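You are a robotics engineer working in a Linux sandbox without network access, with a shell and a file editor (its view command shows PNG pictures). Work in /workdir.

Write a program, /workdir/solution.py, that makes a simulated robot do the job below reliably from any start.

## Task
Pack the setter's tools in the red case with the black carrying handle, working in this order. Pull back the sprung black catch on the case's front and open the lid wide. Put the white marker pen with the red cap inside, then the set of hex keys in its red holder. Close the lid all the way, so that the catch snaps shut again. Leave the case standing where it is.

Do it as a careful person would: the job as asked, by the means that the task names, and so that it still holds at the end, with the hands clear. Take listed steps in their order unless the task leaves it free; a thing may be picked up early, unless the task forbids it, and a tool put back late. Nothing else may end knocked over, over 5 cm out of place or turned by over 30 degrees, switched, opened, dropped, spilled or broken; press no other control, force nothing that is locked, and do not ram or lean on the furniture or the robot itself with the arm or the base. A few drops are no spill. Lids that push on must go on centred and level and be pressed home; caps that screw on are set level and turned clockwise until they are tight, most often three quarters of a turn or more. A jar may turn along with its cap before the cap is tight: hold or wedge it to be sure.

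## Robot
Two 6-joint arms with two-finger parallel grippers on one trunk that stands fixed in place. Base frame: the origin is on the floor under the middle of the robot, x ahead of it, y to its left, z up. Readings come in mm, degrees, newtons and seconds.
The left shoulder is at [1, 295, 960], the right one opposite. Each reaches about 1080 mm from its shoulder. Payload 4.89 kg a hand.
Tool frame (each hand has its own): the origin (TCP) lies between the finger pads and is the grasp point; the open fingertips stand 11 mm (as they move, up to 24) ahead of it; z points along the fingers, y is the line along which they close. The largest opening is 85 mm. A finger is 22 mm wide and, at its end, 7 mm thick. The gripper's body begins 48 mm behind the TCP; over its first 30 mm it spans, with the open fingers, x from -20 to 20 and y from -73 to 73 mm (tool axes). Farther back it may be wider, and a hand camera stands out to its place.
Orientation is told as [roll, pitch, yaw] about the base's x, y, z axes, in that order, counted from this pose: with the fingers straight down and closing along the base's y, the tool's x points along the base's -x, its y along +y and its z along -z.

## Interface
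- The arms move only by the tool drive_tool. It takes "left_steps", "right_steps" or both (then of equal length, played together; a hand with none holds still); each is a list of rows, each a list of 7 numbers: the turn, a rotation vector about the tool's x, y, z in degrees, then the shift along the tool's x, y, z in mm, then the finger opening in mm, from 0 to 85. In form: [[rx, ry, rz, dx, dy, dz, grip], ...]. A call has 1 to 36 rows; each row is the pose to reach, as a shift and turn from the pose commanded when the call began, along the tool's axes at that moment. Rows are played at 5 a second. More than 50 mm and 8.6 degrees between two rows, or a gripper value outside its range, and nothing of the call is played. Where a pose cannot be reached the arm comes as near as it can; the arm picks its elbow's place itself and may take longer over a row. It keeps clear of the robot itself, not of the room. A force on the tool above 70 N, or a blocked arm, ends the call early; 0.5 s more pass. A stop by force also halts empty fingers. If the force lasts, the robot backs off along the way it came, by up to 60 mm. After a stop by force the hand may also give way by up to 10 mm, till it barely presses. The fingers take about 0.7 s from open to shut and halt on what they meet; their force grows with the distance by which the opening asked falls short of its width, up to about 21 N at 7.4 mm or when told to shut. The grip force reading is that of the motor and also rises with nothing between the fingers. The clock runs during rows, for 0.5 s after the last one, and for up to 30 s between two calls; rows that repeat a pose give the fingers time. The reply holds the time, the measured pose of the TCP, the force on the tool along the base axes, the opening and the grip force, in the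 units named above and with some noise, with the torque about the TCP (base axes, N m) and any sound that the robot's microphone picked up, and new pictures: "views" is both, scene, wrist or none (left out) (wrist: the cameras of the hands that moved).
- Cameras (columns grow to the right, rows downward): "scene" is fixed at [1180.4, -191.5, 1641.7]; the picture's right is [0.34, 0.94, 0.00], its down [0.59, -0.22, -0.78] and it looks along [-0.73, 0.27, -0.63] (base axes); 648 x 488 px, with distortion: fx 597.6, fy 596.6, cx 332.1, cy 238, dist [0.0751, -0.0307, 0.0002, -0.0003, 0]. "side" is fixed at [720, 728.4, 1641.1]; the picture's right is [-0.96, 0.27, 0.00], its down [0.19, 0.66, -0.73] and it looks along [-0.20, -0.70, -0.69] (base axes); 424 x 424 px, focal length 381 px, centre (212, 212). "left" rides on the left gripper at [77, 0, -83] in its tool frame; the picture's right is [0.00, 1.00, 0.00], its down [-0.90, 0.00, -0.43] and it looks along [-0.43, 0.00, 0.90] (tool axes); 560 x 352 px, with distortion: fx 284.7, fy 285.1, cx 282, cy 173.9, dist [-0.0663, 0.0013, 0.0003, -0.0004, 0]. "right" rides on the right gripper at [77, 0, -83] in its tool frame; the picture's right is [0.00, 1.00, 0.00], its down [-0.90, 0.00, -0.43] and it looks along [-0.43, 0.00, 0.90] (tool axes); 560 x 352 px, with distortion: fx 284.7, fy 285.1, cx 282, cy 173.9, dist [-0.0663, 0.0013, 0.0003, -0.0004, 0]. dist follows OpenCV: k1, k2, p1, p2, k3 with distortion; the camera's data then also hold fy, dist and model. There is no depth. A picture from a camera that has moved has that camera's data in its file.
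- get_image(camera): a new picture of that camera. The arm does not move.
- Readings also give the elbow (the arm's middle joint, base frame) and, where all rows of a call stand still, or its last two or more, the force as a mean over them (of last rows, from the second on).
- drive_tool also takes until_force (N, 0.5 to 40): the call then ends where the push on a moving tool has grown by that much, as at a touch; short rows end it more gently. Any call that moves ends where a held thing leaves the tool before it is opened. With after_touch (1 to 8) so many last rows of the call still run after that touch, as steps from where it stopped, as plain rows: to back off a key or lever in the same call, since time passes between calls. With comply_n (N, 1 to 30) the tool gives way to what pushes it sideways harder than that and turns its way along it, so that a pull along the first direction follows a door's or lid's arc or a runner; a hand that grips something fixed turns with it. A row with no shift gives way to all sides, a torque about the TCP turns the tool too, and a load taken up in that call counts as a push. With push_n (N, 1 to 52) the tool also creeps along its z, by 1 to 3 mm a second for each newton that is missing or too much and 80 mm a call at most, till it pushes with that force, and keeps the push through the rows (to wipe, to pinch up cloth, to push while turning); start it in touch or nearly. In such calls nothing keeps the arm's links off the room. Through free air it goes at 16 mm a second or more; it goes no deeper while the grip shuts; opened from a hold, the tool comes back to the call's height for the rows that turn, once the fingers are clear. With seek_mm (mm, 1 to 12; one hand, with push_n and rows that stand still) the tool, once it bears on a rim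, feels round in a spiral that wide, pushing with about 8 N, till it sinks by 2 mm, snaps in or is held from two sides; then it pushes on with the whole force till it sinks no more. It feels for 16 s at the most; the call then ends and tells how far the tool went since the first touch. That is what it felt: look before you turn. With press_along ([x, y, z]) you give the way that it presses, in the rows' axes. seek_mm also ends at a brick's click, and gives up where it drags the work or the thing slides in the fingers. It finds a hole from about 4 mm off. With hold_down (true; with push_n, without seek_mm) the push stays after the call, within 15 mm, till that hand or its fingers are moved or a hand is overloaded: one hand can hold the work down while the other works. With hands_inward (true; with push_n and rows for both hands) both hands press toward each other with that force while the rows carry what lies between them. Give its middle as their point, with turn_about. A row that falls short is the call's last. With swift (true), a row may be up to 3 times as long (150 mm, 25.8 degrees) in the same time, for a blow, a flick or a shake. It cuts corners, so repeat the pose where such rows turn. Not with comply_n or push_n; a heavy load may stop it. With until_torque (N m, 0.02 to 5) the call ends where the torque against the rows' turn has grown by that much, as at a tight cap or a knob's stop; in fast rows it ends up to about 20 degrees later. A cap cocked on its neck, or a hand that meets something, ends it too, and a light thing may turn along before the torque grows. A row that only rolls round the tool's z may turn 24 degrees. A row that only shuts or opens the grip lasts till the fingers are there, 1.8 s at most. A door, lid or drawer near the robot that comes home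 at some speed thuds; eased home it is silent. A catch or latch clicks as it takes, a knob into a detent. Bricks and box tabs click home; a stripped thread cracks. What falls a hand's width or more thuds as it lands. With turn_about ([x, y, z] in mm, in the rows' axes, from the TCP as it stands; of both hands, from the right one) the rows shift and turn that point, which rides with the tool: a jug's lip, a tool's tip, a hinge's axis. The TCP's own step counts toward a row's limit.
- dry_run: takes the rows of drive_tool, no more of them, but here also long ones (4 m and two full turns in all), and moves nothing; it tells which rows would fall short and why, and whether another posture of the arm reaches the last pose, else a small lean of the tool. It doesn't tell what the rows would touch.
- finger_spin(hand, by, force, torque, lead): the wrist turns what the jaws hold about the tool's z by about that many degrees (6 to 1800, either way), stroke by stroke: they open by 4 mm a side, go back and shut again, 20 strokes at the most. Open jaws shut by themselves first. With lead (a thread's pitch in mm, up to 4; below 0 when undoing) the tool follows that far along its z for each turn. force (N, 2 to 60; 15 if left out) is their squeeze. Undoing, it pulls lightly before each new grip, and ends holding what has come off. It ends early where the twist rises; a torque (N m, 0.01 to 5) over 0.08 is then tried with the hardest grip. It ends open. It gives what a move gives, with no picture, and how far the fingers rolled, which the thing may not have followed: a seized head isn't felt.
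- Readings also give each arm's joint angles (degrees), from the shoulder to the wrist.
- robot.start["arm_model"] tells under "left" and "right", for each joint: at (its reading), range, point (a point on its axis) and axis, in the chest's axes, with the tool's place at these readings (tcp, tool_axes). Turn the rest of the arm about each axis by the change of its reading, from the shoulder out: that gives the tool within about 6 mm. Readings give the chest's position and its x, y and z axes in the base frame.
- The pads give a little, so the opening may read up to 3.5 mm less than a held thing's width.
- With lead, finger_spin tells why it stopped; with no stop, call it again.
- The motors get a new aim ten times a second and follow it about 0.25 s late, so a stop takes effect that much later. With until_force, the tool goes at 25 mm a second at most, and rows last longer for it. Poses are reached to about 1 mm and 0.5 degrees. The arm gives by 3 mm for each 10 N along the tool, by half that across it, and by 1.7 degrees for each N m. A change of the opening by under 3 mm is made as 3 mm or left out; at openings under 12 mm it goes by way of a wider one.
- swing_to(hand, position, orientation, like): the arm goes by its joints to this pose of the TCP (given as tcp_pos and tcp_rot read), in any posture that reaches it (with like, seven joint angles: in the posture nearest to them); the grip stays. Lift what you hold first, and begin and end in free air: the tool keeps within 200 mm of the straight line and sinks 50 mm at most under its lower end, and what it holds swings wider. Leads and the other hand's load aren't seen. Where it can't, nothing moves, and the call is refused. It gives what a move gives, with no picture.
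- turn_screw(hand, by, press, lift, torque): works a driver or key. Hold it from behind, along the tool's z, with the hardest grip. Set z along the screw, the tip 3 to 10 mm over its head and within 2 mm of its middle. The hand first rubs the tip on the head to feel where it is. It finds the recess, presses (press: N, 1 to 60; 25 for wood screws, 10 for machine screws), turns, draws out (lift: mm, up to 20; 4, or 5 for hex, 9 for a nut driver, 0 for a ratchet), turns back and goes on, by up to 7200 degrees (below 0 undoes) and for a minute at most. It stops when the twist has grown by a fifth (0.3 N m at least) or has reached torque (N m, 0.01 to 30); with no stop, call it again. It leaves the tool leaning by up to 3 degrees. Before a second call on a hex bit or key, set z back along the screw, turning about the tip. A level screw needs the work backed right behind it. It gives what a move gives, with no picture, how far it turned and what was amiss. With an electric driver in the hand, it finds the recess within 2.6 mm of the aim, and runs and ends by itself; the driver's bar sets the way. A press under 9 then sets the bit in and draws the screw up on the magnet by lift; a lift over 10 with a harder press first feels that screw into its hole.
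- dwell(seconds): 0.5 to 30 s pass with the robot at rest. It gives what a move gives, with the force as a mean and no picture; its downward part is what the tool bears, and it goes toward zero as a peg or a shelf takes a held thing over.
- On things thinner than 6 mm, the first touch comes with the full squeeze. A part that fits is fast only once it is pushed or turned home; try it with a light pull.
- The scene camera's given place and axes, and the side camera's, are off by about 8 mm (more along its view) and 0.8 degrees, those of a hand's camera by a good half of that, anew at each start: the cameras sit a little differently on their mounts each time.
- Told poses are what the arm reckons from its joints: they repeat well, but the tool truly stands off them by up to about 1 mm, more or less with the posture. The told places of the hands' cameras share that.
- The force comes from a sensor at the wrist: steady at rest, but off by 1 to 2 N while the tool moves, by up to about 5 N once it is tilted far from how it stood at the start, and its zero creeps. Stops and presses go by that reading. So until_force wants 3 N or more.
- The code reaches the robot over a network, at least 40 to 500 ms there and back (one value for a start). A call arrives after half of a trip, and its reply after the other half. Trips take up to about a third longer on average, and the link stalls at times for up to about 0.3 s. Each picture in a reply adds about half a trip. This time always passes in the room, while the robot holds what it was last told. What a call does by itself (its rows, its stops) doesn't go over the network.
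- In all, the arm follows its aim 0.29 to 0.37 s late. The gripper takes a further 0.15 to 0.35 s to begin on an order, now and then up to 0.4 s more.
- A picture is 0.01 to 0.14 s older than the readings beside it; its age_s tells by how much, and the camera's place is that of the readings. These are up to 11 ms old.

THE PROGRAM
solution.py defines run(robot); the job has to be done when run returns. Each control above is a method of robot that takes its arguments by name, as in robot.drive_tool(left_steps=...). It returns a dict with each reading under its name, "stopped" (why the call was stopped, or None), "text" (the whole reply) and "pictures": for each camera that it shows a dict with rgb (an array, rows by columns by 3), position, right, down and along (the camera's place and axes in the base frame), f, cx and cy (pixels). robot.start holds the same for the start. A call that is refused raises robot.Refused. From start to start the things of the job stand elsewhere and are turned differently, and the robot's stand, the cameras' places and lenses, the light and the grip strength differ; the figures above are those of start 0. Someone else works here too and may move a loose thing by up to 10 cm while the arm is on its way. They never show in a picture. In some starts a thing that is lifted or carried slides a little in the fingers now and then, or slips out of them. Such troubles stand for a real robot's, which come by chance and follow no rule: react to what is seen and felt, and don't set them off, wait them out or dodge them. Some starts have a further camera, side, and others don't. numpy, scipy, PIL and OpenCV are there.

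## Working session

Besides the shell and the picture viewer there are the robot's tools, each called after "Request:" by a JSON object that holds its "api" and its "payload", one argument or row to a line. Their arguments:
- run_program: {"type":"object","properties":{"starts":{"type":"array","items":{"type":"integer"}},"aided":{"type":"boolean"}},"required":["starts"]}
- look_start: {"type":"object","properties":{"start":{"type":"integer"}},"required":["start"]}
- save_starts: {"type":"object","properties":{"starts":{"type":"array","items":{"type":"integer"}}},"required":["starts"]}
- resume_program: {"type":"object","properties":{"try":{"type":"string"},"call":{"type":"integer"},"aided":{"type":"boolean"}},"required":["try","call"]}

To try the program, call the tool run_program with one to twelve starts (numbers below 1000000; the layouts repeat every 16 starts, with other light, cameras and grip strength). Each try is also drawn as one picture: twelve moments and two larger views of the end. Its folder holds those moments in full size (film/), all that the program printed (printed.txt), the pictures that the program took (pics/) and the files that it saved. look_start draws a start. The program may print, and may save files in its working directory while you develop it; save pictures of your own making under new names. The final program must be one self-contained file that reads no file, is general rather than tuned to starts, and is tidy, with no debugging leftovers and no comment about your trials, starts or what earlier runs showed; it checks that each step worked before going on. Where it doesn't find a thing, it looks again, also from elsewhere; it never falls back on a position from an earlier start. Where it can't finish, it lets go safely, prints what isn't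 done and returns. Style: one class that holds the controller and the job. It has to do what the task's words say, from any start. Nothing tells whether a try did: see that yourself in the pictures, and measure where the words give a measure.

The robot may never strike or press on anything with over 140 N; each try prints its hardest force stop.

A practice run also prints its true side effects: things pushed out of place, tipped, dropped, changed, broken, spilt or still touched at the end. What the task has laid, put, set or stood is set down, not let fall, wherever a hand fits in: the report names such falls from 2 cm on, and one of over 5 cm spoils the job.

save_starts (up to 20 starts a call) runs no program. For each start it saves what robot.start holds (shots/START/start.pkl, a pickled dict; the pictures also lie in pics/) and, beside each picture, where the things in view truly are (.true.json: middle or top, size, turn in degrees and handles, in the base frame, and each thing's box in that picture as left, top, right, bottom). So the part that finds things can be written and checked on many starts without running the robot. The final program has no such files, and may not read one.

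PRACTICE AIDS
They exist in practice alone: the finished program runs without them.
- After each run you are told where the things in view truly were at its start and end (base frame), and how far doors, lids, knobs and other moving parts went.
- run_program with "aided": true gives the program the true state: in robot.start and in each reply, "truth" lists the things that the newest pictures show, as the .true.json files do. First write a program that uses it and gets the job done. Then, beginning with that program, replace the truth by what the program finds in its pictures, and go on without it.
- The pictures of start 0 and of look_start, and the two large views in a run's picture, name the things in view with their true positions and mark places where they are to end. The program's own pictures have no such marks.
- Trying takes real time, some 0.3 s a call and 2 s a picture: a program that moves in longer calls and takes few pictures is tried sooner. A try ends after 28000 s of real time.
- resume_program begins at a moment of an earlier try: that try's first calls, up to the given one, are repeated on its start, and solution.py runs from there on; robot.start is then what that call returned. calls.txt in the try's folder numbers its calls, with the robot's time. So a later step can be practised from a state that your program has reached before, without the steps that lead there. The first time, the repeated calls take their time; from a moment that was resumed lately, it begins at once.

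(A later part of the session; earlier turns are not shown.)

```bash
cd /workdir; wc -l dev/main.py; sed -n 1,520p dev/main.py
```

```text
1373 dev/main.py
"""Packs the marker pen and the hex key set into the red case and shuts it.

Lengths are in mm, angles in degrees, forces in N; poses are 4 x 4 matrices.
The case's frame lies in the middle of its underside, with x from the catch to
the hinge. A tool's frame lies in its middle, with x along it and z up.
"""
import itertools

import cv2
import numpy as np
from scipy.ndimage import map_coordinates
from scipy.optimize import least_squares
from scipy.spatial import KDTree
from scipy.spatial.transform import Rotation

SIDES = {"left": 1, "right": -1}
WIDE = 85.0
CAMERA = np.array([[0, -0.9028, -0.43, 77], [1, 0, 0, 0], [0, -0.43, 0.9028, -83], [0, 0, 0, 1]])

# Boxes are given by their lowest and highest corner.
BODY = (-69.6, -109.3, 0.5), (69.6, 109.3, 65.5)
LID = (-72.8, -111.8, 65.5), (71.3, 111.8, 85)
LID_FITTINGS = ((-90, -19, 41), (-70, 19, 79)), ((-7, -58, 84), (7, 58, 111))
CARTON = (-150, -150, -130), (150, 150, 0)
WALL = 3.5
HINGE = (74, 0, 63)
LID_OPEN = 100.0

CATCH_PIVOT = (-76, 0, 74)
CATCH_LIP = (-84, 0, 45)
CATCH_WIDTH = 28.0
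CATCH_FREE, CATCH_WIDE = 32.0, 36.0
CATCH_PITCH = -55.0
LIP_IN_HAND = (4.0, 0, 18.7)

# A tool lies in one of several ways, each with its width, height and look. A look is a list
# of contrasts on a level face: (colour, patches that have it, patches that lack it, the
# contrast to expect, whether it must be there). A patch is (x0, x1, y0, y1).
BARREL, CAP, PLUG = (-59, 18, -6, 6), (22, 67, -7, 7), (-67, -61, -6, 6)
MARKER = {
    "name": "marker pen", "side": "left", "length": 136, "tips": 1.5, "grips": (2, -6, -16, -28, 38, -42, 52, -54),
    "ways": [{"width": 16.5, "height": 18, "face": 14, "look": [
        ("pale", [BARREL], [(-59, 18, 10, 16), (-59, 18, -16, -10)], 0.3, True),
        ("red", [CAP], [BARREL], 0.6, True),
        ("red", [PLUG], [BARREL], 0.3, True),
        ("pale", [(-59, -51, -6, 6), (10, 18, -6, 6)], [PLUG, (20, 28, -6, 6)], 0.6, False),
        ("light red", [CAP], [(22, 67, 11, 17), (22, 67, -17, -11), (70, 78, -7, 7)], 0.35, False),
    ]}],
}
KEY_BARS, CHEEKS = (-45, 20, -11, 9), [(-52, 52, 13, 18), (-52, 52, -18, -13)]
CHEEK_ENDS = ("light red", [(42, 52, 13, 18), (42, 52, -18, -13), (-52, -42, 13, 18), (-52, -42, -18, -13)],
              [(55, 65, -18, 18), (-65, -55, -18, 18)], 0.4, False)
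HEX_KEYS = {
    "name": "hex key set", "side": "right", "length": 106, "tips": 4.0, "grips": (0, -8, 8, -18, 18, -30, 30, -42, 42),
    "ways": [{"width": 36, "height": 28, "face": 26, "look": [
        *(("red", [cheek], [KEY_BARS], 0.3, True) for cheek in CHEEKS),
        ("yellow", [(-46, 32, -12, -4)], [(-46, 22, -3, 7)], 0.12, True),
        ("yellow", [(24, 32, -12, -4), (-46, -38, -12, -4)], [(35, 43, -12, -4), (-58, -50, -12, -4)], 0.2, False),
        CHEEK_ENDS,
    ]}, {"width": 28, "height": 36, "face": 36, "look": [
        # On its side: a plate with the heads of two pins.
        *(("light red", [(-34, 34, -10, 10)], [(-50, 50, y - 2, y + 2)], 0.3, True) for y in (-18, 18)),
        *(("light red", [(pin + x - 1, pin + x + 1, y - 2, y + 2)], [(pin - 2, pin + 2, -2, 2)], 0.3, True)
          for pin in (-40.5, 40.5) for x, y in ((-8, 0), (8, 0), (0, -9), (0, 9))),
    ]}, {"width": 36, "height": 28, "face": 26, "look": [
        # Upside down: a web between the cheeks, which is open at both ends.
        *(("light red", [(-22, 22, -16, 16)], [(-22, 22, y - 2, y + 2)], 0.3, True) for y in (-23, 23)),
        *(("light red", [(x - 9, x + 9, y - 2, y + 2)], [(x - 7, x + 7, beside - 2, beside + 2)], 0.2, True)
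          for x in (-38, 38) for y, beside in ((-16, -23), (-16, -8), (16, 8), (16, 23))),
        *(("light red", [(-22, 22, -10, 10)], [(x - 7, x + 7, -10, 10)], 0.3, True) for x in (-38, 38)),
        CHEEK_ENDS,
    ]}],
}


# Geometry

def pose(shift=(0, 0, 0), roll=0.0, pitch=0.0, yaw=0.0):
    result = np.eye(4)
    result[:3, :3] = Rotation.from_euler("xyz", [roll, pitch, yaw], degrees=True).as_matrix()
    result[:3, 3] = shift
    return result


FINGERS_DOWN = pose(pitch=180)


def hand_pose(shift=(0, 0, 0), roll=0.0, pitch=0.0, yaw=0.0):
    """A pose of the TCP, with the angles counted as the robot tells them."""
    return pose(shift, roll, pitch, yaw) @ FINGERS_DOWN


def hand_angles(tcp):
    return Rotation.from_matrix((tcp @ FINGERS_DOWN)[:3, :3]).as_euler("xyz", degrees=True)


def shifted(frame, x=0.0, y=0.0, z=0.0):
    """The frame moved along the base's axes."""
    result = frame.copy()
    result[:3, 3] += x, y, z
    return result


def backed(tcp, distance):
    return shifted(tcp, *(-distance * tcp[:3, 2]))


def turned(point, axis, angle):
    """The turn about an axis through a point."""
    result = np.eye(4)
    result[:3, :3] = cv2.Rodrigues(np.radians(angle) * np.asarray(axis, float))[0]
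    result[:3, 3] = point - result[:3, :3] @ point
    return result


def apply(frame, points):
    return np.asarray(points, float) @ frame[:3, :3].T + frame[:3, 3]


def apart(a, b):
    """The distance and the angle between two poses."""
    angle = Rotation.from_matrix(a[:3, :3].T @ b[:3, :3]).magnitude()
    return np.linalg.norm(a[:3, 3] - b[:3, 3]), np.degrees(angle)


def steps_between(start, end, stride, ease=False):
    """Hand poses from start to end that are at most a stride and 8 degrees apart."""
    shift, angles = end[:3, 3] - start[:3, 3], hand_angles(start)
    turn = hand_angles(end) - angles
    count = max(1, int(np.ceil(max(np.linalg.norm(shift) / stride, np.abs(turn).sum() / 8))))
    paces = [1 / 3, 2 / 3] + [1] * (count - 2) + [2 / 3, 1 / 3] if ease and count > 1 else [1] * count
    return [hand_pose(start[:3, 3] + part * shift, *(angles + part * turn))
            for part in np.cumsum(paces) / sum(paces)]


def corners(box, inset=0.0):
    return np.array(list(itertools.product(*zip(np.add(box[0], inset), np.subtract(box[1], inset)))))


def walls(box, thickness):
    (x0, y0, z0), (x1, y1, z1) = box
    return [((x0, y0, z0), (x0 + thickness, y1, z1)), ((x1 - thickness, y0, z0), (x1, y1, z1)),
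            ((x0, y0, z0), (x1, y0 + thickness, z1)), ((x0, y1 - thickness, z0), (x1, y1, z1))]


def heading(frame):
    return np.degrees(np.arctan2(frame[1, 0], frame[0, 0]))


def box_distance(frame, box, points):
    """How far points are outside a box; below zero inside it."""
    local = (points - frame[:3, 3]) @ frame[:3, :3]
    excess = np.maximum(np.subtract(box[0], local), local - box[1])
    return np.linalg.norm(np.maximum(excess, 0), axis=-1) + np.minimum(excess.max(-1), 0)


def ground_distance(frame, box, points):
    """The same, seen from straight above."""
    return box_distance(frame, ((*box[0][:2], -2000), (*box[1][:2], 2000)), points)


def climb(score, guess, steps, rounds):
    """Pattern search for the values with the best score; a step of 0 keeps its value."""
    best, values, steps = score(guess), np.array(guess, float), np.array(steps, float)
    for _ in range(rounds):
        for _ in range(15):
            before = best
            for move in np.concatenate([np.diag(steps), -np.diag(steps)]):
                trial = score(values + move) if move.any() else best
                if trial > best:
                    best, values = trial, values + move
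            if best == before:
                break
        steps /= 2
    return values, best


# Shapes: a part is the convex hull of some points, rounded by a radius.

def level_frame(place):
    return pose(place[:3], yaw=place[3])


def lid_turn(angle):
    return turned(HINGE, (0, 1, 0), angle)


def case_parts(state):
    """The body and the lid for a state (x, y, z, yaw, lid angle)."""
    frame = level_frame(state)
    return [(apply(frame, corners(BODY)), 0.0), (apply(frame @ lid_turn(state[4]), corners(LID, 4.7)), 4.7)]


def carton_parts(place):
    return [(apply(level_frame(place), corners(CARTON)), 0.0)]


def item_box(item, way):
    half = np.array([item["length"], way["width"], way["height"]]) / 2
    return -half, half


def tip_reach(opening):
    """How far the fingertips stand ahead of the TCP; their linkage swings them forward as they shut."""
    return np.sqrt(57.5 ** 2 - (opening / 2 - 5.6) ** 2) - 32.5


def pad_points(side, opening):
    tip = tip_reach(opening)
    profile = [(end * (5.9 + 5 * np.cos(arc)), tip - 5 + 5 * np.sin(arc))
               for end in (-1, 1) for arc in np.radians([0, 30, 60, 90])]
    profile += [(-10.9, tip - 37.5), (10.9, tip - 37.5)]
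    return np.array([(x, side * (opening / 2 + y), z) for x, z in profile for y in (0.35, 7.85)])


def lowest_tip(tcp, *openings):
    return min(apply(tcp, pad_points(side, opening))[:, 2].min() for side in (-1, 1) for opening in openings)


def finger_points(side, opening):
    """A pad with the links that carry it."""
    tip, face = tip_reach(opening), opening / 2
    links = [(9, face + 15, tip - 14), (16, face + 33, tip - 51), (-14, face - 6, tip - 60), (18, 75, -70)]
    return np.vstack([pad_points(side, opening), [(x, side * y, z) for x, y, z in links]])


def hand_balls(opening):
    """Balls (x, y, z, radius) that fill the gripper, its camera and the wrist."""
    tip, face = tip_reach(opening), opening / 2
    finger = [(7, face + 3.5, tip - 4, 4), (7, face + 7, tip - 20, 7), (5, face + 12, tip - 34, 10),
              (8, face + 21, tip - 51, 11), (8, 42 + face / 3, -52, 11), (8, 55, -74, 13)]
    trunk = [(0, 0, -72, 26), (0, 0, -110, 43), (0, 0, -150, 43), (0, 0, -195, 44), (0, 0, -245, 47),
             (82, 0, -100, 21), (55, 0, -115, 15), (-46, 0, -103, 28)]
    return np.array([(a * x, b * y, z, r) for x, y, z, r in finger for a in (-1, 1) for b in (-1, 1)] + trunk)


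# Pictures: a view holds a camera's pose, its lens and a map for each colour.

def make_view(picture, gains, frame=None):
    if frame is None:
        frame = np.eye(4)
        frame[:3] = np.transpose([picture[key] for key in ("right", "down", "along", "position")])
    rgb = cv2.GaussianBlur(np.float32(picture["rgb"] * gains), (0, 0), 0.8)
    r, g, b = cv2.split(rgb)
    total = r + g + b + 15
    redness = np.maximum(np.minimum(r - g, r - 2 * g + b), 0)
    red, near = np.minimum(redness / total / 0.3, 1), np.ones((7, 7))
    glow = np.minimum(2 * red, 1) * (r + 15) ** 2
    return {"pose": frame, "focal": np.array([picture["f"], picture.get("fy", picture["f"])]),
            "centre": np.array([picture["cx"], picture["cy"]]), "dist": picture.get("dist", np.zeros(5)),
            "free": np.ones(r.shape, bool), "red": red, "yellow": (np.minimum(r, g) - b) / total,
            "light red": glow / np.maximum(cv2.dilate(glow, np.ones((25, 25))), 2500) * cv2.dilate(red, near),
            "red edge": redness / np.maximum(cv2.dilate(redness, near), 20) * cv2.dilate(red, near),
            "brown": np.float32(((r - b) / total > 0.14) & (r - g > 0.5 * (g - b)) & (red < 0.4)),
            "pale": np.log(rgb.min(2) + 15), "dark": -np.log(rgb.max(2) + 15)}


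def white_balance(rgb):
    """Gains that make the bulk of a picture of the room grey."""
    pixels = rgb.reshape(-1, 3) + 1.0
    pixels = pixels[pixels[:, 1] > np.median(pixels[:, 1])]
    return np.median(pixels[:, 1:2] / pixels, axis=0)


def project(view, points, distort=True):
    """Pixels and depths of points."""
    local = (points - view["pose"][:3, 3]) @ view["pose"][:3, :3]
    depth = np.maximum(local[..., 2], 5.0)
    x, y = local[..., 0] / depth, local[..., 1] / depth
    if distort:
        k1, k2, p1, p2, k3 = view["dist"]
        r2 = np.minimum(x * x + y * y, 1.6)
        gain = 1 + r2 * (k1 + r2 * (k2 + r2 * k3))
        x, y = (x * gain + 2 * p1 * x * y + p2 * (r2 + 2 * x * x),
                y * gain + 2 * p2 * x * y + p1 * (r2 + 2 * y * y))
    return np.stack([x, y], -1) * view["focal"] + view["centre"], depth


def sample(image, pixels, mode="nearest"):
    return map_coordinates(image, [pixels[..., 1], pixels[..., 0]], order=1, mode=mode, output=np.float32)


def cover(view, parts, margin=0):
    """The pixels that the parts hide."""
    mask = np.zeros(view["free"].shape, np.uint8)
    for points, radius in parts:
        pixels, depth = project(view, points)
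        hull = cv2.convexHull(np.int32(np.clip(pixels, -4000, 4000) * 8))
        cv2.fillConvexPoly(mask, hull, 1, shift=3)
        rim = round(2 * (margin + min(radius * view["focal"][0] / depth.mean(), 30)))
        if rim:
            cv2.polylines(mask, [hull], True, 1, rim, shift=3)
    return mask.view(bool)


def fit_area(views, colour, shape, guesses, steps):
    """The values for which the shape best overlaps a colour in the views, and that overlap (0 to 1)."""
    wanted = [(view[colour] > 0.4) & view["free"] for view in views]

    def overlap(values):
        parts = shape(values)
        masks = [cover(view, parts) & view["free"] for view in views]
        return np.mean([np.count_nonzero(mask & want) / (np.count_nonzero(mask | want) + 1)
                        for mask, want in zip(masks, wanted)])

    return climb(overlap, max(guesses, key=overlap), steps, 4)


def outline(view, points):
    """Weights that blend a part's points into points on its silhouette, and into its tangents there."""
    pixels = project(view, points, distort=False)[0]
    ring = cv2.convexHull(np.float32(pixels), returnPoints=False)[:, 0]
    unit, blends = np.eye(len(points)), []
    for a, b in zip(ring, np.roll(ring, -1)):
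        count = int(min(np.linalg.norm(pixels[b] - pixels[a]), 600) / 5)
        blends += [(unit[a] + part * (unit[b] - unit[a]), 0.002 * (unit[b] - unit[a]))
                   for part in np.linspace(0, 1, count + 2)[1:-1]]
    return np.reshape(blends, (-1, 2, len(points)))


def outline_pixels(view, part, blends):
    """Pixels on a part's silhouette and the outward normals there."""
    points, radius = part
    pixels, depth = project(view, blends[:, 0] @ points)
    tangents = project(view, blends.sum(1) @ points)[0] - pixels
    normals = tangents[:, ::-1] * [1, -1] / (np.linalg.norm(tangents, axis=1, keepdims=True) + 1e-12)
    slant = np.hypot(1, ((pixels - view["centre"]) / view["focal"] * normals).sum(1))
    return pixels + normals * (radius * view["focal"][0] / depth * slant)[:, None], normals


def find_edges(image, pixels, normals, reach):
    """The steepest fall of the image along each normal, and whether it is distinct."""
    offsets = np.arange(-reach - 1.5, reach + 1.6, 0.5)
    lines = pixels[:, None] + offsets[:, None] * normals[:, None]
    profile = sum(sample(image, lines + aside * normals[:, None, ::-1] * [1, -1]) for aside in (-1.5, 0, 1.5)) / 3
    fall, offsets = profile[:, :-4] - profile[:, 4:], offsets[2:-2]
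    peak = 1 + np.argmax((fall * np.exp(-(offsets / reach) ** 2 / 4.5))[:, 1:-1], axis=1)
    before, top, after = (fall[np.arange(len(peak)), peak + k] for k in (-1, 0, 1))
    found = offsets[peak] + 0.25 * np.clip((before - after) / np.minimum(before - 2 * top + after, -1e-6), -2, 2)
    return pixels + normals * found[:, None], top > 0.2


def fit_edges(view, colour, shape, guess, spread, reaches):
    """Refines values so that the shape's silhouette lies on a colour's edges; also tells the share that does."""
    values, weight = np.array(guess, float), np.asarray(spread, float) ** -2.0
    for reach in reaches:
        parts, matches, visible = shape(values), [], 0
        for index, part in enumerate(parts):
            blends = outline(view, part[0])
            pixels, normals = outline_pixels(view, part, blends)
            free = view["free"] & ~cover(view, parts[:index] + parts[index + 1:], 6)
            seen = sample(np.pad(free[5:-5, 5:-5], 5).view(np.uint8), pixels, "constant") > 0.9
            edges, distinct = find_edges(view[colour], pixels, normals, reach)
            keep = seen & distinct
            matches.append((blends[keep], edges[keep], normals[keep]))
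            visible += seen.sum()

        def misses(trial):
            return np.concatenate([((outline_pixels(view, part, blends)[0] - edges) * normals).sum(1)
                                   for part, (blends, edges, normals) in zip(shape(trial), matches)])

        for _ in range(3):
            miss = misses(values)
            slopes = np.transpose([(misses(values + step) - miss) / 0.01 for step in 0.01 * np.eye(len(values))])
            trusted = slopes.T / (1 + (miss / (0.2 + 0.4 * reach)) ** 2) ** 2
            values -= np.linalg.solve(trusted @ slopes + np.diag(weight), trusted @ miss + weight * (values - guess))
    tolerance = 1 + view["focal"][0] / np.linalg.norm(shape(values)[-1][0].mean(0) - view["pose"][:3, 3])
    return values, np.count_nonzero(np.abs(misses(values)) < tolerance) / max(visible, 30)


def shared_rays(view, pictures):
    """For pairs of pictures from one camera: their numbers and the rays, in its axes, to spots that both show."""
    sift, lens, spots = cv2.SIFT_create(1500, contrastThreshold=0.015), np.diag([*view["focal"], 1]), []
    lens[:2, 2] = view["centre"]
    for picture in pictures:
        points, marks = sift.detectAndCompute(cv2.cvtColor(picture["rgb"], cv2.COLOR_RGB2GRAY), np.uint8(view["free"]))
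        flat = cv2.undistortPoints(cv2.KeyPoint_convert(points), lens, np.array(view["dist"], float))
        spots.append((cv2.convertPointsToHomogeneous(flat)[:, 0], marks))
    for i, j in itertools.combinations(range(len(spots)), 2):
        matches = [(best.queryIdx, best.trainIdx) for best, second in
                   cv2.BFMatcher().knnMatch(spots[i][1], spots[j][1], k=2) if best.distance < 0.7 * second.distance]
        if matches:
            yield i, j, *(spots[k][0][list(indices)] for k, indices in zip((i, j), zip(*matches)))


def fit_mount(view, opening, pictures, tcps):
    """A camera's pose on its hand, and the share of the lesser pad's outline that bears it out.

    The view shows the fingers, whose outline fixes the camera's place. The pictures,
    taken at the given TCP poses, fix its direction: rays to one spot have to meet.
    """
    pads, pairs = [], list(shared_rays(view, pictures))
    for side in (-1, 1):
        pad = pad_points(side, opening)
        blends = outline(view, pad)
        pixels, normals = outline_pixels(view, (pad, 0), blends)
        inner = (normals @ (-side, -0.7) > 0.3) & (pixels[:, 1] < len(view["dark"]) - 30)
        pads.append((blends[inner, 0] @ pad, normals[inner], np.full(inner.sum(), side)))
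    points, normals, sides = map(np.concatenate, zip(*pads))

    def mounted(values):
        return {**view, "pose": shifted(CAMERA, *values[:3]) @ pose((0, 0, 0), *values[3:])}

    def misses(values, edges, distinct):
        cameras, gaps = np.array(tcps) @ mounted(values)["pose"], []
        for i, j, first, second in pairs:
            planes = np.cross(cameras[j, :3, 3] - cameras[i, :3, 3], first @ cameras[i, :3, :3].T)
            gaps.append((planes * (second @ cameras[j, :3, :3].T)).sum(1) / (np.linalg.norm(planes, axis=1) + 1e-6))
        outside = ((project(mounted(values), points)[0] - edges) * normals).sum(1)
        return np.concatenate([np.where(distinct, outside, 9), *(0.5 * view["focal"][0] * gap for gap in gaps),
                               values / (20, 20, 20, 1.5, 1.5, 1.5)])

    shifts = np.mgrid[-15:15.1:1.2, -15:15.1:1.2, -20:20.1:2].reshape(3, -1).T
    pixels = project(view, points - shifts[:, None])[0]
    falls = sample(view["dark"], pixels - 3 * normals) - sample(view["dark"], pixels + 3 * normals)
    values = np.append(shifts[np.argmax(np.tanh(2 * falls).sum(1))], np.zeros(3))
    for scale in (2, 1, 0.5):
        edges = find_edges(view["dark"], project(mounted(values), points)[0], normals, 4)
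        values = least_squares(misses, values, loss="cauchy", f_scale=scale, args=edges).x
    agrees = np.abs(misses(values, *edges)[:len(points)]) < 1.5
    return mounted(values)["pose"], min(agrees[sides == side].mean() for side in (-1, 1))


def standing_points(views, centre):
    """Points on the edges of what stands on the level round a centre, where all views agree better than on it."""
    span, heights, window = np.arange(-190, 191, 1.5), np.arange(-3, 140, 3.0), (7, 7)
    ground = np.stack(np.broadcast_arrays(span[None, :], span[:, None], 0.0), -1) + centre
    rays = np.mean([view["pose"][:3, 3] for view in views], axis=0) - ground
    rays /= rays[..., 2:]
    masks = [cv2.erode(view["free"].view(np.uint8), np.ones((7, 7)), borderValue=0) for view in views]
    details = [view["pale"] - cv2.GaussianBlur(view["pale"], (0, 0), 4) for view in views]
    agreements, crests = [], []
    for height in heights:
        pixels = [project(view, ground + height * rays)[0] for view in views]
        free = np.array([sample(mask, spots, "constant") for mask, spots in zip(masks, pixels)])
        slopes = free * np.gradient([sample(detail, spots) for detail, spots in zip(details, pixels)], axis=(1, 2))
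        count, total = free.sum(0), np.square(slopes).sum((0, 1))
        common = (np.square(slopes.sum(1)).sum(0) - total) / np.maximum(count - 1, 1)
        agreements.append(cv2.blur(common, window) / cv2.blur(total + (count + 1) * 0.005 ** 2, window) * (count > 2.5))
        crests.append(common > 0.5 * cv2.dilate(common, np.ones(window)))
    best, peak = np.argmax(agreements, axis=0), np.max(agreements, axis=0)
    found = (peak > 0.6) & (peak > np.max(agreements[:3], axis=0) + 0.25) & (heights[best] > 8)
    points = (ground + heights[best][..., None] * rays)[found & np.take_along_axis(np.array(crests), best[None], 0)[0]]
    return points[KDTree(points).query_ball_point(points, 6, return_length=True) > 6]


def contrast_probes(look, stretch=1.0):
    """For each contrast of a look: its colour, points (x, y), their weights and whether it must be there."""
    probes = []
    for colour, having, lacking, expected, needed in look:
        grids = [np.vstack([np.mgrid[x0:x1 + 0.1:2, y0:y1 + 0.1:1].reshape(2, -1).T for x0, x1, y0, y1 in patches])
                 for patches in (having, lacking) if patches]
        weights = [np.full(len(grid), sign / len(grid) / expected) for grid, sign in zip(grids, (1, -1))]
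        probes.append((colour, np.vstack(grids) * (stretch, 1), np.concatenate(weights), needed))
    return probes


def match_look(view, probes, face):
    """How sharply a look lies on a face's frame, and how sure (0 to 1) it is there at all."""
    contrasts = np.array([weights @ sample(view[colour], project(view, points @ face[:3, :2].T + face[:3, 3])[0])
                          for colour, points, weights, _ in probes])
    return contrasts.mean(), np.clip(contrasts[[needed for *_, needed in probes]].min(), 0, 1)


def settle_look(views, probes, face, steps):
    """Moves a face by (x, y, z, pitch, yaw) to where a look fits the views best, and ranks that fit."""
    def moved(values):
        return face @ pose(values[:3], 0, *values[3:])

    def sharpness(values):
        return sum(match_look(view, probes, moved(values))[0] for view in views)

    best = moved(climb(sharpness, np.zeros(5), steps, 3)[0])
    return best, np.median([np.prod(match_look(view, probes, best)) for view in views])


def scan_look(view, probes, centre, radius, allowed):
    """The few places (x, y, z, yaw) on a level plane round a centre where a look fits best."""
    cell, half = 2.5, 32
    span = np.arange(-radius - half * cell, radius + half * cell, cell)
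    plane = np.stack(np.broadcast_arrays(span[None, :], span[:, None], 0.0), -1) + centre
    pixels = project(view, plane)[0]
    free = sample(view["free"].view(np.uint8), pixels, "constant")
    maps = {colour: sample(view[colour], pixels) * (1 if colour == "pale" else free) for colour, *_ in probes}
    valid = allowed(plane) & (free > 0.5) & (np.abs(plane - centre).max(-1) <= radius)
    near_red = cv2.dilate(np.uint8(maps["red"] > 0.3), np.ones((half, half)))
    left, top, width, height = cv2.boundingRect(near_red * valid)
    if not width:
        return []
    window = np.s_[max(top - half, 0):top + height + half, max(left - half, 0):left + width + half]
    ranks, places = [], []
    for yaw in range(-180, 180, 6):
        contrasts = []
        for colour, points, weights, needed in probes:
            if needed:
                kernel = np.zeros((2 * half + 1, 2 * half + 1), np.float32)
                columns, rows = np.int32(np.round(points @ pose(yaw=yaw)[:2, :2].T / cell)).T + half
                np.add.at(kernel, (rows, columns), weights)
                contrasts.append(cv2.filter2D(maps[colour][window], -1, kernel))
        rank = valid[window] * np.clip(np.min(contrasts, axis=0), 0, 1) * np.mean(contrasts, axis=0)
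        ranks.append(rank.max())
        places.append(np.append(plane[window].reshape(-1, 3)[np.argmax(rank)], yaw))
    peaks = ranks * (ranks >= np.maximum(np.roll(ranks, 1), np.roll(ranks, -1)))
    return [places[index] for index in np.argsort(-peaks)[:4] if peaks[index] > max(0.25, peaks.max() / 2)]


class Packer:
    """The controller of both arms and the job they do."""

    def __init__(self, robot):
        self.robot = robot
        self.readings = dict(robot.start)
        self.gains = {name: white_balance(picture["rgb"]) for name, picture in robot.start["pictures"].items()}
        self.aim = {hand: self.tcp(hand) for hand in SIDES}
        self.opening = dict.fromkeys(SIDES, WIDE)
        self.mount = dict.fromkeys(SIDES, CAMERA)
        self.case = None      # x, y, z, yaw, lid angle
        self.carton = None    # x, y, z of its top, yaw
        self.held = None      # the tool in a hand
        self.clutter = None   # points that fill what stands near a fallen tool
```

```bash
cd /workdir; sed -n 520,960p dev/main.py
```

```text
        self.clutter = None   # points that fill what stands near a fallen tool
        self.packed = {}      # by name: a tool's frame in the case's frame and its box
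        self.dropped = {}     # by name: where a tool left the fingers on the way
        self.blocked = []     # places that the TCP could not get down to
        self.misses = 0       # grasps that failed
        self.clicked = False

    # Moving

    def tcp(self, hand):
        return hand_pose(self.readings[hand + "_tcp_pos"], *self.readings[hand + "_tcp_rot"])

    def play(self, hand, poses, **options):
        """Drives through poses, one to a row, and returns the last reply."""
        for first in range(0, len(poses), 36):
            chunk, origin = poses[first:first + 36], np.linalg.inv(self.aim[hand])
            rows = [[*Rotation.from_matrix(step[:3, :3]).as_rotvec(degrees=True).tolist(), *step[:3, 3].tolist(),
                     float(self.opening[hand])] for step in origin @ np.array(chunk)]
            reply = self.robot.drive_tool(**{hand + "_steps": rows}, **options)
            self.readings.update(reply)
            self.clicked |= "click" in reply["text"]
            self.aim[hand] = self.tcp(hand) if reply["stopped"] else chunk[-1]
            if reply["stopped"]:
                break
        return reply

    def follow(self, hand, poses):
        """Drives through poses that nothing should hinder."""
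        stopped = self.play(hand, poses + poses[-1:])["stopped"]
        self.check_hold(hand)
        if stopped or apart(self.tcp(hand), poses[-1])[0] > 15:
            raise RuntimeError(f"the {hand} hand did not get through: {stopped or 'it fell short'}")

    def move(self, hand, *goals, stride=40):
        """Goes in straight lines through free air."""
        self.aim[hand] = self.tcp(hand)
        stride = min(stride, 28) if self.held else stride
        self.follow(hand, [step for start, end in zip((self.aim[hand],) + goals, goals)
                           for step in steps_between(start, end, stride, ease=True)])

    def feel(self, hand, goal, force=5):
        """Creeps to a pose, stopping at a touch, and tells how far it still was."""
        self.aim[hand] = self.tcp(hand)
        self.play(hand, steps_between(self.aim[hand], goal, 5) + [goal], until_force=force)
        self.check_hold(hand)
        return apart(self.tcp(hand), goal)[0]

    def set_opening(self, hand, opening):
        """Opens or shuts the fingers where they are and tells the opening they came to."""
        self.opening[hand] = opening
        self.play(hand, [self.aim[hand]] * 3)
        return self.readings[hand + "_opening"]

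    def check_hold(self, hand):
        held = self.held
        if held and held["hand"] == hand and (self.readings[hand + "_opening"] < held["width"] - 8
                                              or "left the tool" in (self.readings["stopped"] or "")):
            self.held = None
            self.dropped[held["item"]["name"]] = self.tcp(hand)[:3, 3]
            raise RuntimeError(f"the {held['item']['name']} slipped out of the fingers")

    def travel(self, hand, goal):
        """Goes to a pose by the lowest route that keeps clear of the case and the carton."""
        start, frame = self.tcp(hand), level_frame(self.case)
        low = min(start[2, 3], goal[2, 3]) < self.case[2] + 60
        routes = [] if low and np.linalg.norm(start[:2, 3] - goal[:2, 3]) > 60 else [[goal]]
        for height in self.case[2] + np.array([130, 190, 260]):
            up, over = (self.within_reach(hand, shifted(end, z=max(height - end[2, 3], 0))) for end in (start, goal))
            routes.append([up, over, goal])
            for ahead in (110, 190):
                via = hand_pose(apply(frame, (-ahead, SIDES[hand] * 130, height - self.case[2])),
                                yaw=(hand_angles(start)[2] + hand_angles(goal)[2]) / 2)
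                routes.append([up, self.within_reach(hand, via), over, goal])
        ends, rooms = min(self.clearance(hand, start), max(self.clearance(hand, goal), 0)) - 2, []
        for route in routes:
            rooms.append(min(self.clearance(hand, step)
                             for a, b in zip([start] + route, route) for step in steps_between(a, b, 25)))
            if rooms[-1] >= min(20, ends):
                break
        if max(rooms) < min(6, ends):
            raise RuntimeError(f"no clear way for the {hand} hand")
        route = routes[np.argmax(rooms)]
        self.move(hand, *(b for a, b in zip([start] + route, route[:-1]) if max(apart(a, b)) > 0.1), goal)

    def park(self, hand):
        """Takes a hand to its own side of the bench, from where its camera overlooks that side."""
        self.travel(hand, self.lookout(hand))

    def lookout(self, hand, ahead=-100, aside=350, turn=0):
        x, y, z = self.case[:3]
        return self.within_reach(hand, hand_pose((x + ahead, y / 2 + SIDES[hand] * aside, z + 250), yaw=SIDES[hand] * turn))

    # Reach and clearance

    def posture(self, hand, goal):
        """Joint angles and joint places that put the TCP at a pose, or None if that is out of easy reach."""
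        model = self.robot.start["arm_model"][hand]
        chest, home = np.eye(4), np.eye(4)
        chest[:3] = np.transpose([*self.readings["chest axes"], self.readings["chest position"]])
        home[:3] = np.transpose([*model["tool_axes"], model["tcp"]])
        change = np.zeros(len(model["at"]))
        for _ in range(40):
            link, places, axes = chest, [], []
            for point, axis, angle in zip(model["point"], model["axis"], change):
                places.append(apply(link, point))
                axes.append(link[:3, :3] @ axis)
                link = link @ turned(point, axis, angle)
            tcp = link @ home
            error = np.append((goal[:3, 3] - tcp[:3, 3]) / 300, cv2.Rodrigues(goal[:3, :3] @ tcp[:3, :3].T)[0])
            if np.linalg.norm(error) < 0.003:
                angles, limits = model["at"] + change, np.array(model["range"])
                angles[-1] = (angles[-1] + 180) % 360 - 180
                inside = np.minimum(angles - limits[:, 0], limits[:, 1] - angles) >= 12
                return (angles, np.array(places)) if (inside | (limits[:, 0] == limits[:, 1])).all() else None
            slopes = np.vstack([np.cross(axes, tcp[:3, 3] - places).T / 300, np.transpose(axes)])
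            step = np.degrees(slopes.T @ np.linalg.solve(slopes @ slopes.T + 0.002 * np.eye(6), error))
            change += step / max(1, np.abs(step).max() / 20)
        return None

    def within_reach(self, hand, goal):
        """The pose, leaned about the TCP toward the shoulder as little as makes it reachable."""
        outward = goal[:2, 3] - self.robot.start["arm_model"][hand]["point"][0][:2]
        axis = np.array([outward[1], -outward[0], 0]) / np.linalg.norm(outward)
        for lean in range(0, 46, 3):
            leaned = turned(goal[:3, 3], axis, lean) @ goal
            if self.posture(hand, leaned):
                return leaned
        return goal

    def obstacles(self):
        """Frames with boxes. The case's floor and the carton's top are left out, as tools lie on them."""
        frame = level_frame(self.case)
        boxes = [(frame, wall) for wall in walls(BODY, WALL)]
        boxes += [(frame @ lid_turn(self.case[4]), box) for box in (LID, *LID_FITTINGS)]
        boxes += [(frame @ place, box) for place, box in self.packed.values()]
        if self.carton is not None:
            rim, core = ((CARTON[0], (*CARTON[1][:2], top)) for top in (-3, -15))
            boxes += [(level_frame(self.carton), box) for box in (core, *walls(rim, 10))]
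        return boxes

    def gaps(self, points):
        """How far points are from the nearest obstacle."""
        gaps = [box_distance(*box, points) for box in self.obstacles()]
        return np.min(gaps + [self.clutter.query(points)[0] - 1] if self.clutter else gaps, axis=0)

    def hand_clearances(self, tcps, opening, carried=None):
        """For each pose, the gap between the obstacles and the hand with what it carries."""
        balls = hand_balls(opening)
        if carried:
            low, high = carried["box"]
            radius = min(high[1:])
            line = itertools.product(np.linspace(low[0] + radius - 3, high[0] - radius + 3, 9),
                                     (low[1] + radius, high[1] - radius), (0,))
            balls = np.vstack([balls, [(*centre, radius) for centre in apply(carried["seat"], list(line))]])
        tcps = np.asarray(tcps)
        centres = balls[:, :3] @ tcps[:, :3, :3].transpose(0, 2, 1) + tcps[:, None, :3, 3]
        return (self.gaps(centres) - balls[:, 3]).min(1)

    def arm_clearance(self, hand, tcp):
        """The gap between the obstacles and the forearm and wrist; far below zero where a pose is out of reach."""
        posture = self.posture(hand, tcp)
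        if posture is None:
            return -1000.0
        elbow, first, second = posture[1][3:6]
        points = np.vstack([np.linspace(elbow, first, 10), np.linspace(first, second, 4)])
        return self.gaps(points).min() - 46

    def clearance(self, hand, tcp):
        carried = self.held if self.held and self.held["hand"] == hand else None
        opening = carried["width"] if carried else self.opening[hand]
        return min(self.hand_clearances([tcp], opening, carried)[0], self.arm_clearance(hand, tcp))

    # Seeing

    def picture(self, hand):
        """A picture from a hand that has come to rest."""
        return self.play(hand, [self.aim[hand]] * 2, views="wrist")["pictures"][hand]

    def look(self, hand):
        view = make_view(self.picture(hand), self.gains[hand], self.tcp(hand) @ self.mount[hand])
        self.check_hold(hand)
        opening = self.readings[hand + "_opening"]
        view["free"] = ~cover(view, [(apply(self.tcp(hand), finger_points(side, opening)), 0) for side in (-1, 1)], 4)
        return view

    def room_views(self):
        """New views from the cameras that stand in the room."""
        return [make_view(self.robot.get_image(camera=name)["pictures"][name], self.gains[name])
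                for name in self.gains if name not in SIDES]

    def calibrate(self, hand):
        """Finds how a hand's camera sits on its mount from pictures of its side of the bench."""
        pictures, tcps = [], []
        for place in (-170, 270, 35), (-170, 440, -35), (-60, 350, 0), (-220, 350, 0), (-100, 450, 0), (-100, 350, 0):
            self.travel(hand, self.lookout(hand, *place))
            pictures.append(self.picture(hand))
            tcps.append(self.tcp(hand))
            if len(pictures) < 3:
                continue
            # The fingers stay dark in the brightest of all pictures, while the background changes.
            brightest = np.max([picture["rgb"] for picture in pictures], axis=0)
            view, opening = make_view({**pictures[0], "rgb": brightest}, self.gains[hand], CAMERA), self.readings[hand + "_opening"]
            view["free"] = ~cover(view, [(finger_points(side, opening), 0) for side in (-1, 1)], 15)
            self.mount[hand], agreement = fit_mount(view, opening, pictures, tcps)
            if agreement > 0.7:
                return
        raise RuntimeError(f"the {hand} camera does not show the fingers")

    def spot_case(self, views):
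        """Takes the largest red thing in the views for the case and finds roughly where it stands."""
        guesses = []
        for view in views:
            count, _, stats, centres = cv2.connectedComponentsWithStats(np.uint8(view["red"] > 0.4))
            if count > 1:
                blob = 1 + np.argmax(stats[1:, cv2.CC_STAT_AREA])
                ray = np.append((centres[blob] - view["centre"]) / view["focal"], 1)
                depth = view["focal"][0] * np.sqrt(4 * LID[1][0] * LID[1][1] / stats[blob, cv2.CC_STAT_AREA])
                for scale, yaw in itertools.product(np.arange(0.8, 1.3, 0.06), range(-75, 90, 25)):
                    x, y, z = apply(view["pose"], ray * depth * scale)
                    guesses.append((x, y, z - LID[1][2] / 2, yaw, 0))
        if not guesses:
            return False
        self.case, overlap = fit_area(views, "red", case_parts, guesses, (20, 20, 20, 12, 0))
        self.case[3] = (self.case[3] + 90) % 180 - 90
        return overlap > 0.25

    def measure_case(self, view, lid_angles=None, search=True):
        """Updates the case's state from a hand's view, if the view bears it out."""
        view, state = dict(view), self.case
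        if self.held:
            carried = apply(self.tcp(self.held["hand"]) @ self.held["seat"], corners(self.held["box"]))
            view["free"] = view["free"] & ~cover(view, [(carried, 4)])
        height_known = self.carton is not None
        if search:
            guesses = [(state[0] + x, state[1] + y, state[2], state[3] + yaw, lid)
                       for x, y, yaw in itertools.product((0, -60, 60), (0, -60, 60), (0, -20, 20))
                       for lid in lid_angles or state[4:]]
            state = fit_area([view], "red", case_parts, guesses, (12, 12, 0 if height_known else 12, 6, 0))[0]
        lid_free = lid_angles or 0 < state[4] < LID_OPEN
        spread = 10, 10, 0.3 if height_known else 10, 5 if search or state[4] == 0 else 0.001, 3 if lid_free else 0.001
        state, agreement = fit_edges(view, "red edge", case_parts, state, spread, (14, 8, 5, 3, 3))
        if agreement > 0.55:
            self.case = state if lid_free else np.append(state[:4], self.case[4])
        return agreement > 0.55

    def overview(self, hand, back=0, turn=0):
        """A pose from which a hand's camera has the whole case above the fingers."""
        goal = level_frame(self.case) @ hand_pose((-90 - back, 0, 250 + back), pitch=-15, yaw=turn)
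        return self.within_reach(hand, goal)

    def survey_case(self, hand):
        """Looks at the case from above until it is measured from where it should be; returns that view."""
        for back, turn in (0, 0), (0, 0), (40, 25), (0, 0), (40, -25), (0, 0):
            self.travel(hand, self.overview(hand, back, turn))
            before, view = level_frame(self.case), self.look(hand)
            if self.measure_case(view, (0, LID_OPEN)):
                self.case[4] = LID_OPEN if self.case[4] > 85 else 0 if self.case[4] < 10 else self.case[4]
                distance, angle = apart(before, level_frame(self.case))
                if distance < 40 and angle < 15:
                    return view
        raise RuntimeError("the case cannot be made out")

    def measure_carton(self, views):
        """Finds the carton that the case stands on."""
        views = [{**view, "free": view["free"] & ~cover(view, case_parts(self.case), 3)} for view in views]
        guesses = [(*self.case[:3] + (x, y, 0), yaw)
                   for x, y, yaw in itertools.product((-70, 0, 70), (-70, 0, 70), (-30, 0, 30))]
        self.carton = fit_area(views, "brown", carton_parts, guesses, (20, 20, 0, 10))[0]

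    def look_inside(self, hand):
        """A view from straight above the open case."""
        self.opening[hand] = WIDE
        self.survey_case(hand)
        self.travel(hand, self.within_reach(hand, level_frame(self.case) @ hand_pose((10, 0, 190))))
        return self.look(hand)

    def support(self, level):
        """For a level that a tool may lie on: its height, and a test for how far inside it points are."""
        case, carton = level_frame(self.case), level_frame(self.carton)
        height, depth = {
            "bench": (CARTON[0][2], lambda points: ground_distance(carton, CARTON, points)),
            "carton": (0, lambda points: np.minimum(ground_distance(case, BODY, points),
                                                    -ground_distance(carton, CARTON, points))),
            "case": (WALL, lambda points: -ground_distance(case, BODY, points) - 8),
            "rim": (BODY[1][2] - 7, lambda points: 45 - np.abs(ground_distance(case, BODY, points))),
        }[level]
        return self.case[2] + height, depth

    def showing(self, level, view):
        """The view without the pixels in which a level is hidden."""
        body, lid = case_parts(self.case)
        if level == "case":
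            hidden = ~cover(view, [(body[0][1::2], 0)])
        else:
            hidden = cover(view, {"bench": [body, lid, *carton_parts(self.carton)], "carton": [body, lid], "rim": []}[level])
        return {**view, "free": view["free"] & ~hidden}

    def find_item(self, view, item, levels, centre, radius):
        """The likeliest sighting of a tool within a radius, or None."""
        fallen, sightings = item["name"] in self.dropped, []
        # A tool that is propped up looks longer or shorter than one that lies flat.
        for stretch in (1, 0.88, 1.12, 0.77) if fallen else (1,):
            for level, way in itertools.product(levels, item["ways"] if fallen else item["ways"][:1]):
                (floor, depth), probes = self.support(level), contrast_probes(way["look"], stretch)
                for place in scan_look(self.showing(level, view), probes, np.append(centre[:2], floor + way["face"]),
                                       radius, lambda points: depth(points) > 0):
                    face, rank = settle_look([view], probes, level_frame(place), (2, 2, 0, 0, 3))
                    sightings.append({"frame": shifted(face, z=way["height"] / 2 - way["face"]), "rank": rank,
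                                      "face": pose((0, 0, way["face"] - way["height"] / 2)), "stretch": stretch,
                                      "box": item_box(item, way), "probes": contrast_probes(way["look"]),
                                      "level": level})
            if any(seen["rank"] > 1.3 for seen in sightings):
                break
        return max((seen for seen in sightings if seen["rank"] > 0.8), key=lambda seen: seen["rank"], default=None)

    def track_item(self, view, item, seen):
        """A sighting brought up to date from a nearer view, or None."""
        face, rank = settle_look([view], seen["probes"], seen["frame"] @ seen["face"], (2, 2, 0, 0, 3))
        if rank > 1.2:
            return {**seen, "frame": face @ np.linalg.inv(seen["face"])}
        return self.find_item(view, item, [seen["level"]], seen["frame"][:3, 3], 130)

    def ring_views(self, hand, middle):
        """Views of a point from five places round it."""
        height = max(middle[2] + 170, self.case[2] + 130)
        circle = [(40 * np.cos(turn), 40 * np.sin(turn), 0) for turn in np.radians(range(0, 360, 72))]

        def ring(shift):
            return [self.within_reach(hand, hand_pose(np.add(shift, spot) + (*middle[:2], height))) for spot in circle]

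        def merit(shift):
            sight = np.array([np.linspace(middle, apply(tcp, CAMERA[:3, 3]), 24)[2:] for tcp in ring(shift)])
            return (5 * min(15, *(self.clearance(hand, tcp) for tcp in ring(shift)))
                    + 25 * (self.gaps(sight).min(1) > 4).sum() - 0.1 * np.linalg.norm(shift))

        views, self.opening[hand] = [], WIDE
        self.park(*set(SIDES) - {hand})
        for tcp in ring(max(itertools.product((40, 0, -50), (0, -60, 60, -120, 120), (0, 60)), key=merit)):
            self.travel(hand, tcp)
            views.append(self.look(hand))
        return views

    def inspect_item(self, item, rough):
        """Measures how a fallen tool truly lies and what stands near it; None if it is not there after all."""
        middle, level = rough["frame"][:3, 3], rough["level"]
        views = self.ring_views(self.hand_for(item, rough), middle)
        for view in views:
            seen = self.find_item(view, item, [level], middle, 70)
            if seen:
                break
        else:
            return None
        eye, reach = view["pose"][:3, 3], seen["box"][1][0] * seen["stretch"]
        ends = apply(seen["frame"] @ seen["face"], [(-reach, 0, 0), (reach, 0, 0)])

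        def face_through(rises):
            """The face whose ends are raised along the view's rays to them."""
            back, front = ends + (eye - ends) * (np.array(rises) / (eye - ends)[:, 2])[:, None]
            x, y, z = front - back
            return pose((back + front) / 2, 0, *np.degrees([-np.arctan2(z, np.hypot(x, y)), np.arctan2(y, x)]))

        guesses = map(face_through, itertools.product(range(-64, 113, 8), repeat=2))
        face = max(guesses, key=lambda guess: sum(match_look(view, seen["probes"], guess)[0] for view in views))
        face, rank = settle_look(views, seen["probes"], face, (2, 2, 4, 4, 3))
        frame, floor = face @ np.linalg.inv(seen["face"]), self.support(level)[0]
        flat = pose((*frame[:2, 3], floor + seen["box"][1][2]), yaw=heading(frame))
        if level != "rim" and apart(frame, flat)[0] < 6 and apart(frame, flat)[1] < 7:
            frame = settle_look(views, seen["probes"], flat @ seen["face"], (2, 2, 0, 0, 3))[0] @ np.linalg.inv(seen["face"])
        if rank < 0.7 or self.gaps(apply(frame, [(x, 0, 0) for x in (-30, 0, 30)])).max() < 3:
            return None
        if level == "bench":
            known = [(apply(frame, corners(seen["box"], 4)), 7), *case_parts(self.case), *carton_parts(self.carton)]
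            tops = standing_points([{**view, "free": view["free"] & ~cover(view, known)} for view in views],
                                   (*frame[:2, 3], floor))
            columns = [(x, y, z) for x, y, top in tops[box_distance(frame, seen["box"], tops) > 7]
                       for z in np.arange(top, floor, -5)]
            self.clutter = KDTree(columns) if columns else None
        return {**seen, "frame": frame}

    def search_item(self, item):
        """Looks for a tool from more and more places."""
        own, self.clutter = item["side"], None
        other, = set(SIDES) - {own}
        places = [(own, (-100, 350)), (own, None), (own, (40, 270)), (own, (-230, 270)), (own, (-40, 560)),
                  (other, (-100, 350)), (other, (-230, 270)), (other, (40, 270))]
        fallen = item["name"] in self.dropped
        if fallen and np.linalg.norm(self.dropped[item["name"]][:2] - self.case[:2]) < 150:
            places.insert(0, places.pop(1))

        def sightings():
            for hand, place in places:
                self.park(*set(SIDES) - {hand})
                if place:
                    self.travel(hand, self.lookout(hand, *place))
                    view, levels = self.look(hand), ["bench", "carton"]
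                else:
                    view, levels = self.look_inside(hand), ["bench", "carton", "case"]
                yield self.find_item(view, item, levels + ["rim"] * fallen, self.tcp(hand)[:3, 3] + (60, 0, 0), 330)
            for view in self.room_views():
                yield self.find_item(view, item, ["bench", "carton"], self.case, 700)

        for seen in filter(None, sightings()):
            seen = self.inspect_item(item, seen) if fallen or self.misses else seen
            if seen:
                return seen
        self.dropped[item["name"]] = self.case[:3]
        raise RuntimeError(f"the {item['name']} is nowhere to be seen")

    def measure_seat(self, view):
        """Updates how the carried tool sits between the fingers, where it may slide and swivel, if it is seen."""
        held, tcp = self.held, self.tcp(self.held["hand"])
        face = held["face"]

        def seat(slip):
            return pose((slip[0], 0, slip[1])) @ turned((0, 0, 12), (0, 1, 0), slip[2]) @ held["seat"]

        def score(slip):
            return (match_look(view, held["probes"], tcp @ seat(slip) @ face)[0]
                    - np.abs(slip) @ (0.002, 0.008, 0.004))

        guesses = itertools.product(range(-24, 25, 6), (0, 5), range(-24, 25, 8))
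        slip = climb(score, max(guesses, key=score), (3, 2, 4), 3)[0]
        seen = match_look(view, held["probes"], tcp @ seat(slip) @ face)[1] > 0.4
        if seen:
            held["seat"] = seat(slip)
        return seen

    # The lid

    def catch_pose(self, catch, lid, pitch):
        """The TCP with the catch's lip between the fingertips, for given angles of catch, lid and hand."""
        lip = apply(lid_turn(lid) @ turned(CATCH_PIVOT, (0, 1, 0), catch), CATCH_LIP)
        return level_frame(self.case) @ hand_pose(lip, pitch=pitch) @ pose(np.negative(LIP_IN_HAND))

    def choose_lid_hand(self):
        """The hand that reaches the open lid best, and the pitch at which it does; the other one is parked."""
        for pitch in np.arange(-37, CATCH_PITCH - 6, -6):
            bends = {}
            for hand in SIDES:
                shut, wide = (self.posture(hand, backed(self.catch_pose(*angles), 20))
                              for angles in ((0, 0, CATCH_PITCH), (0, LID_OPEN, pitch)))
```

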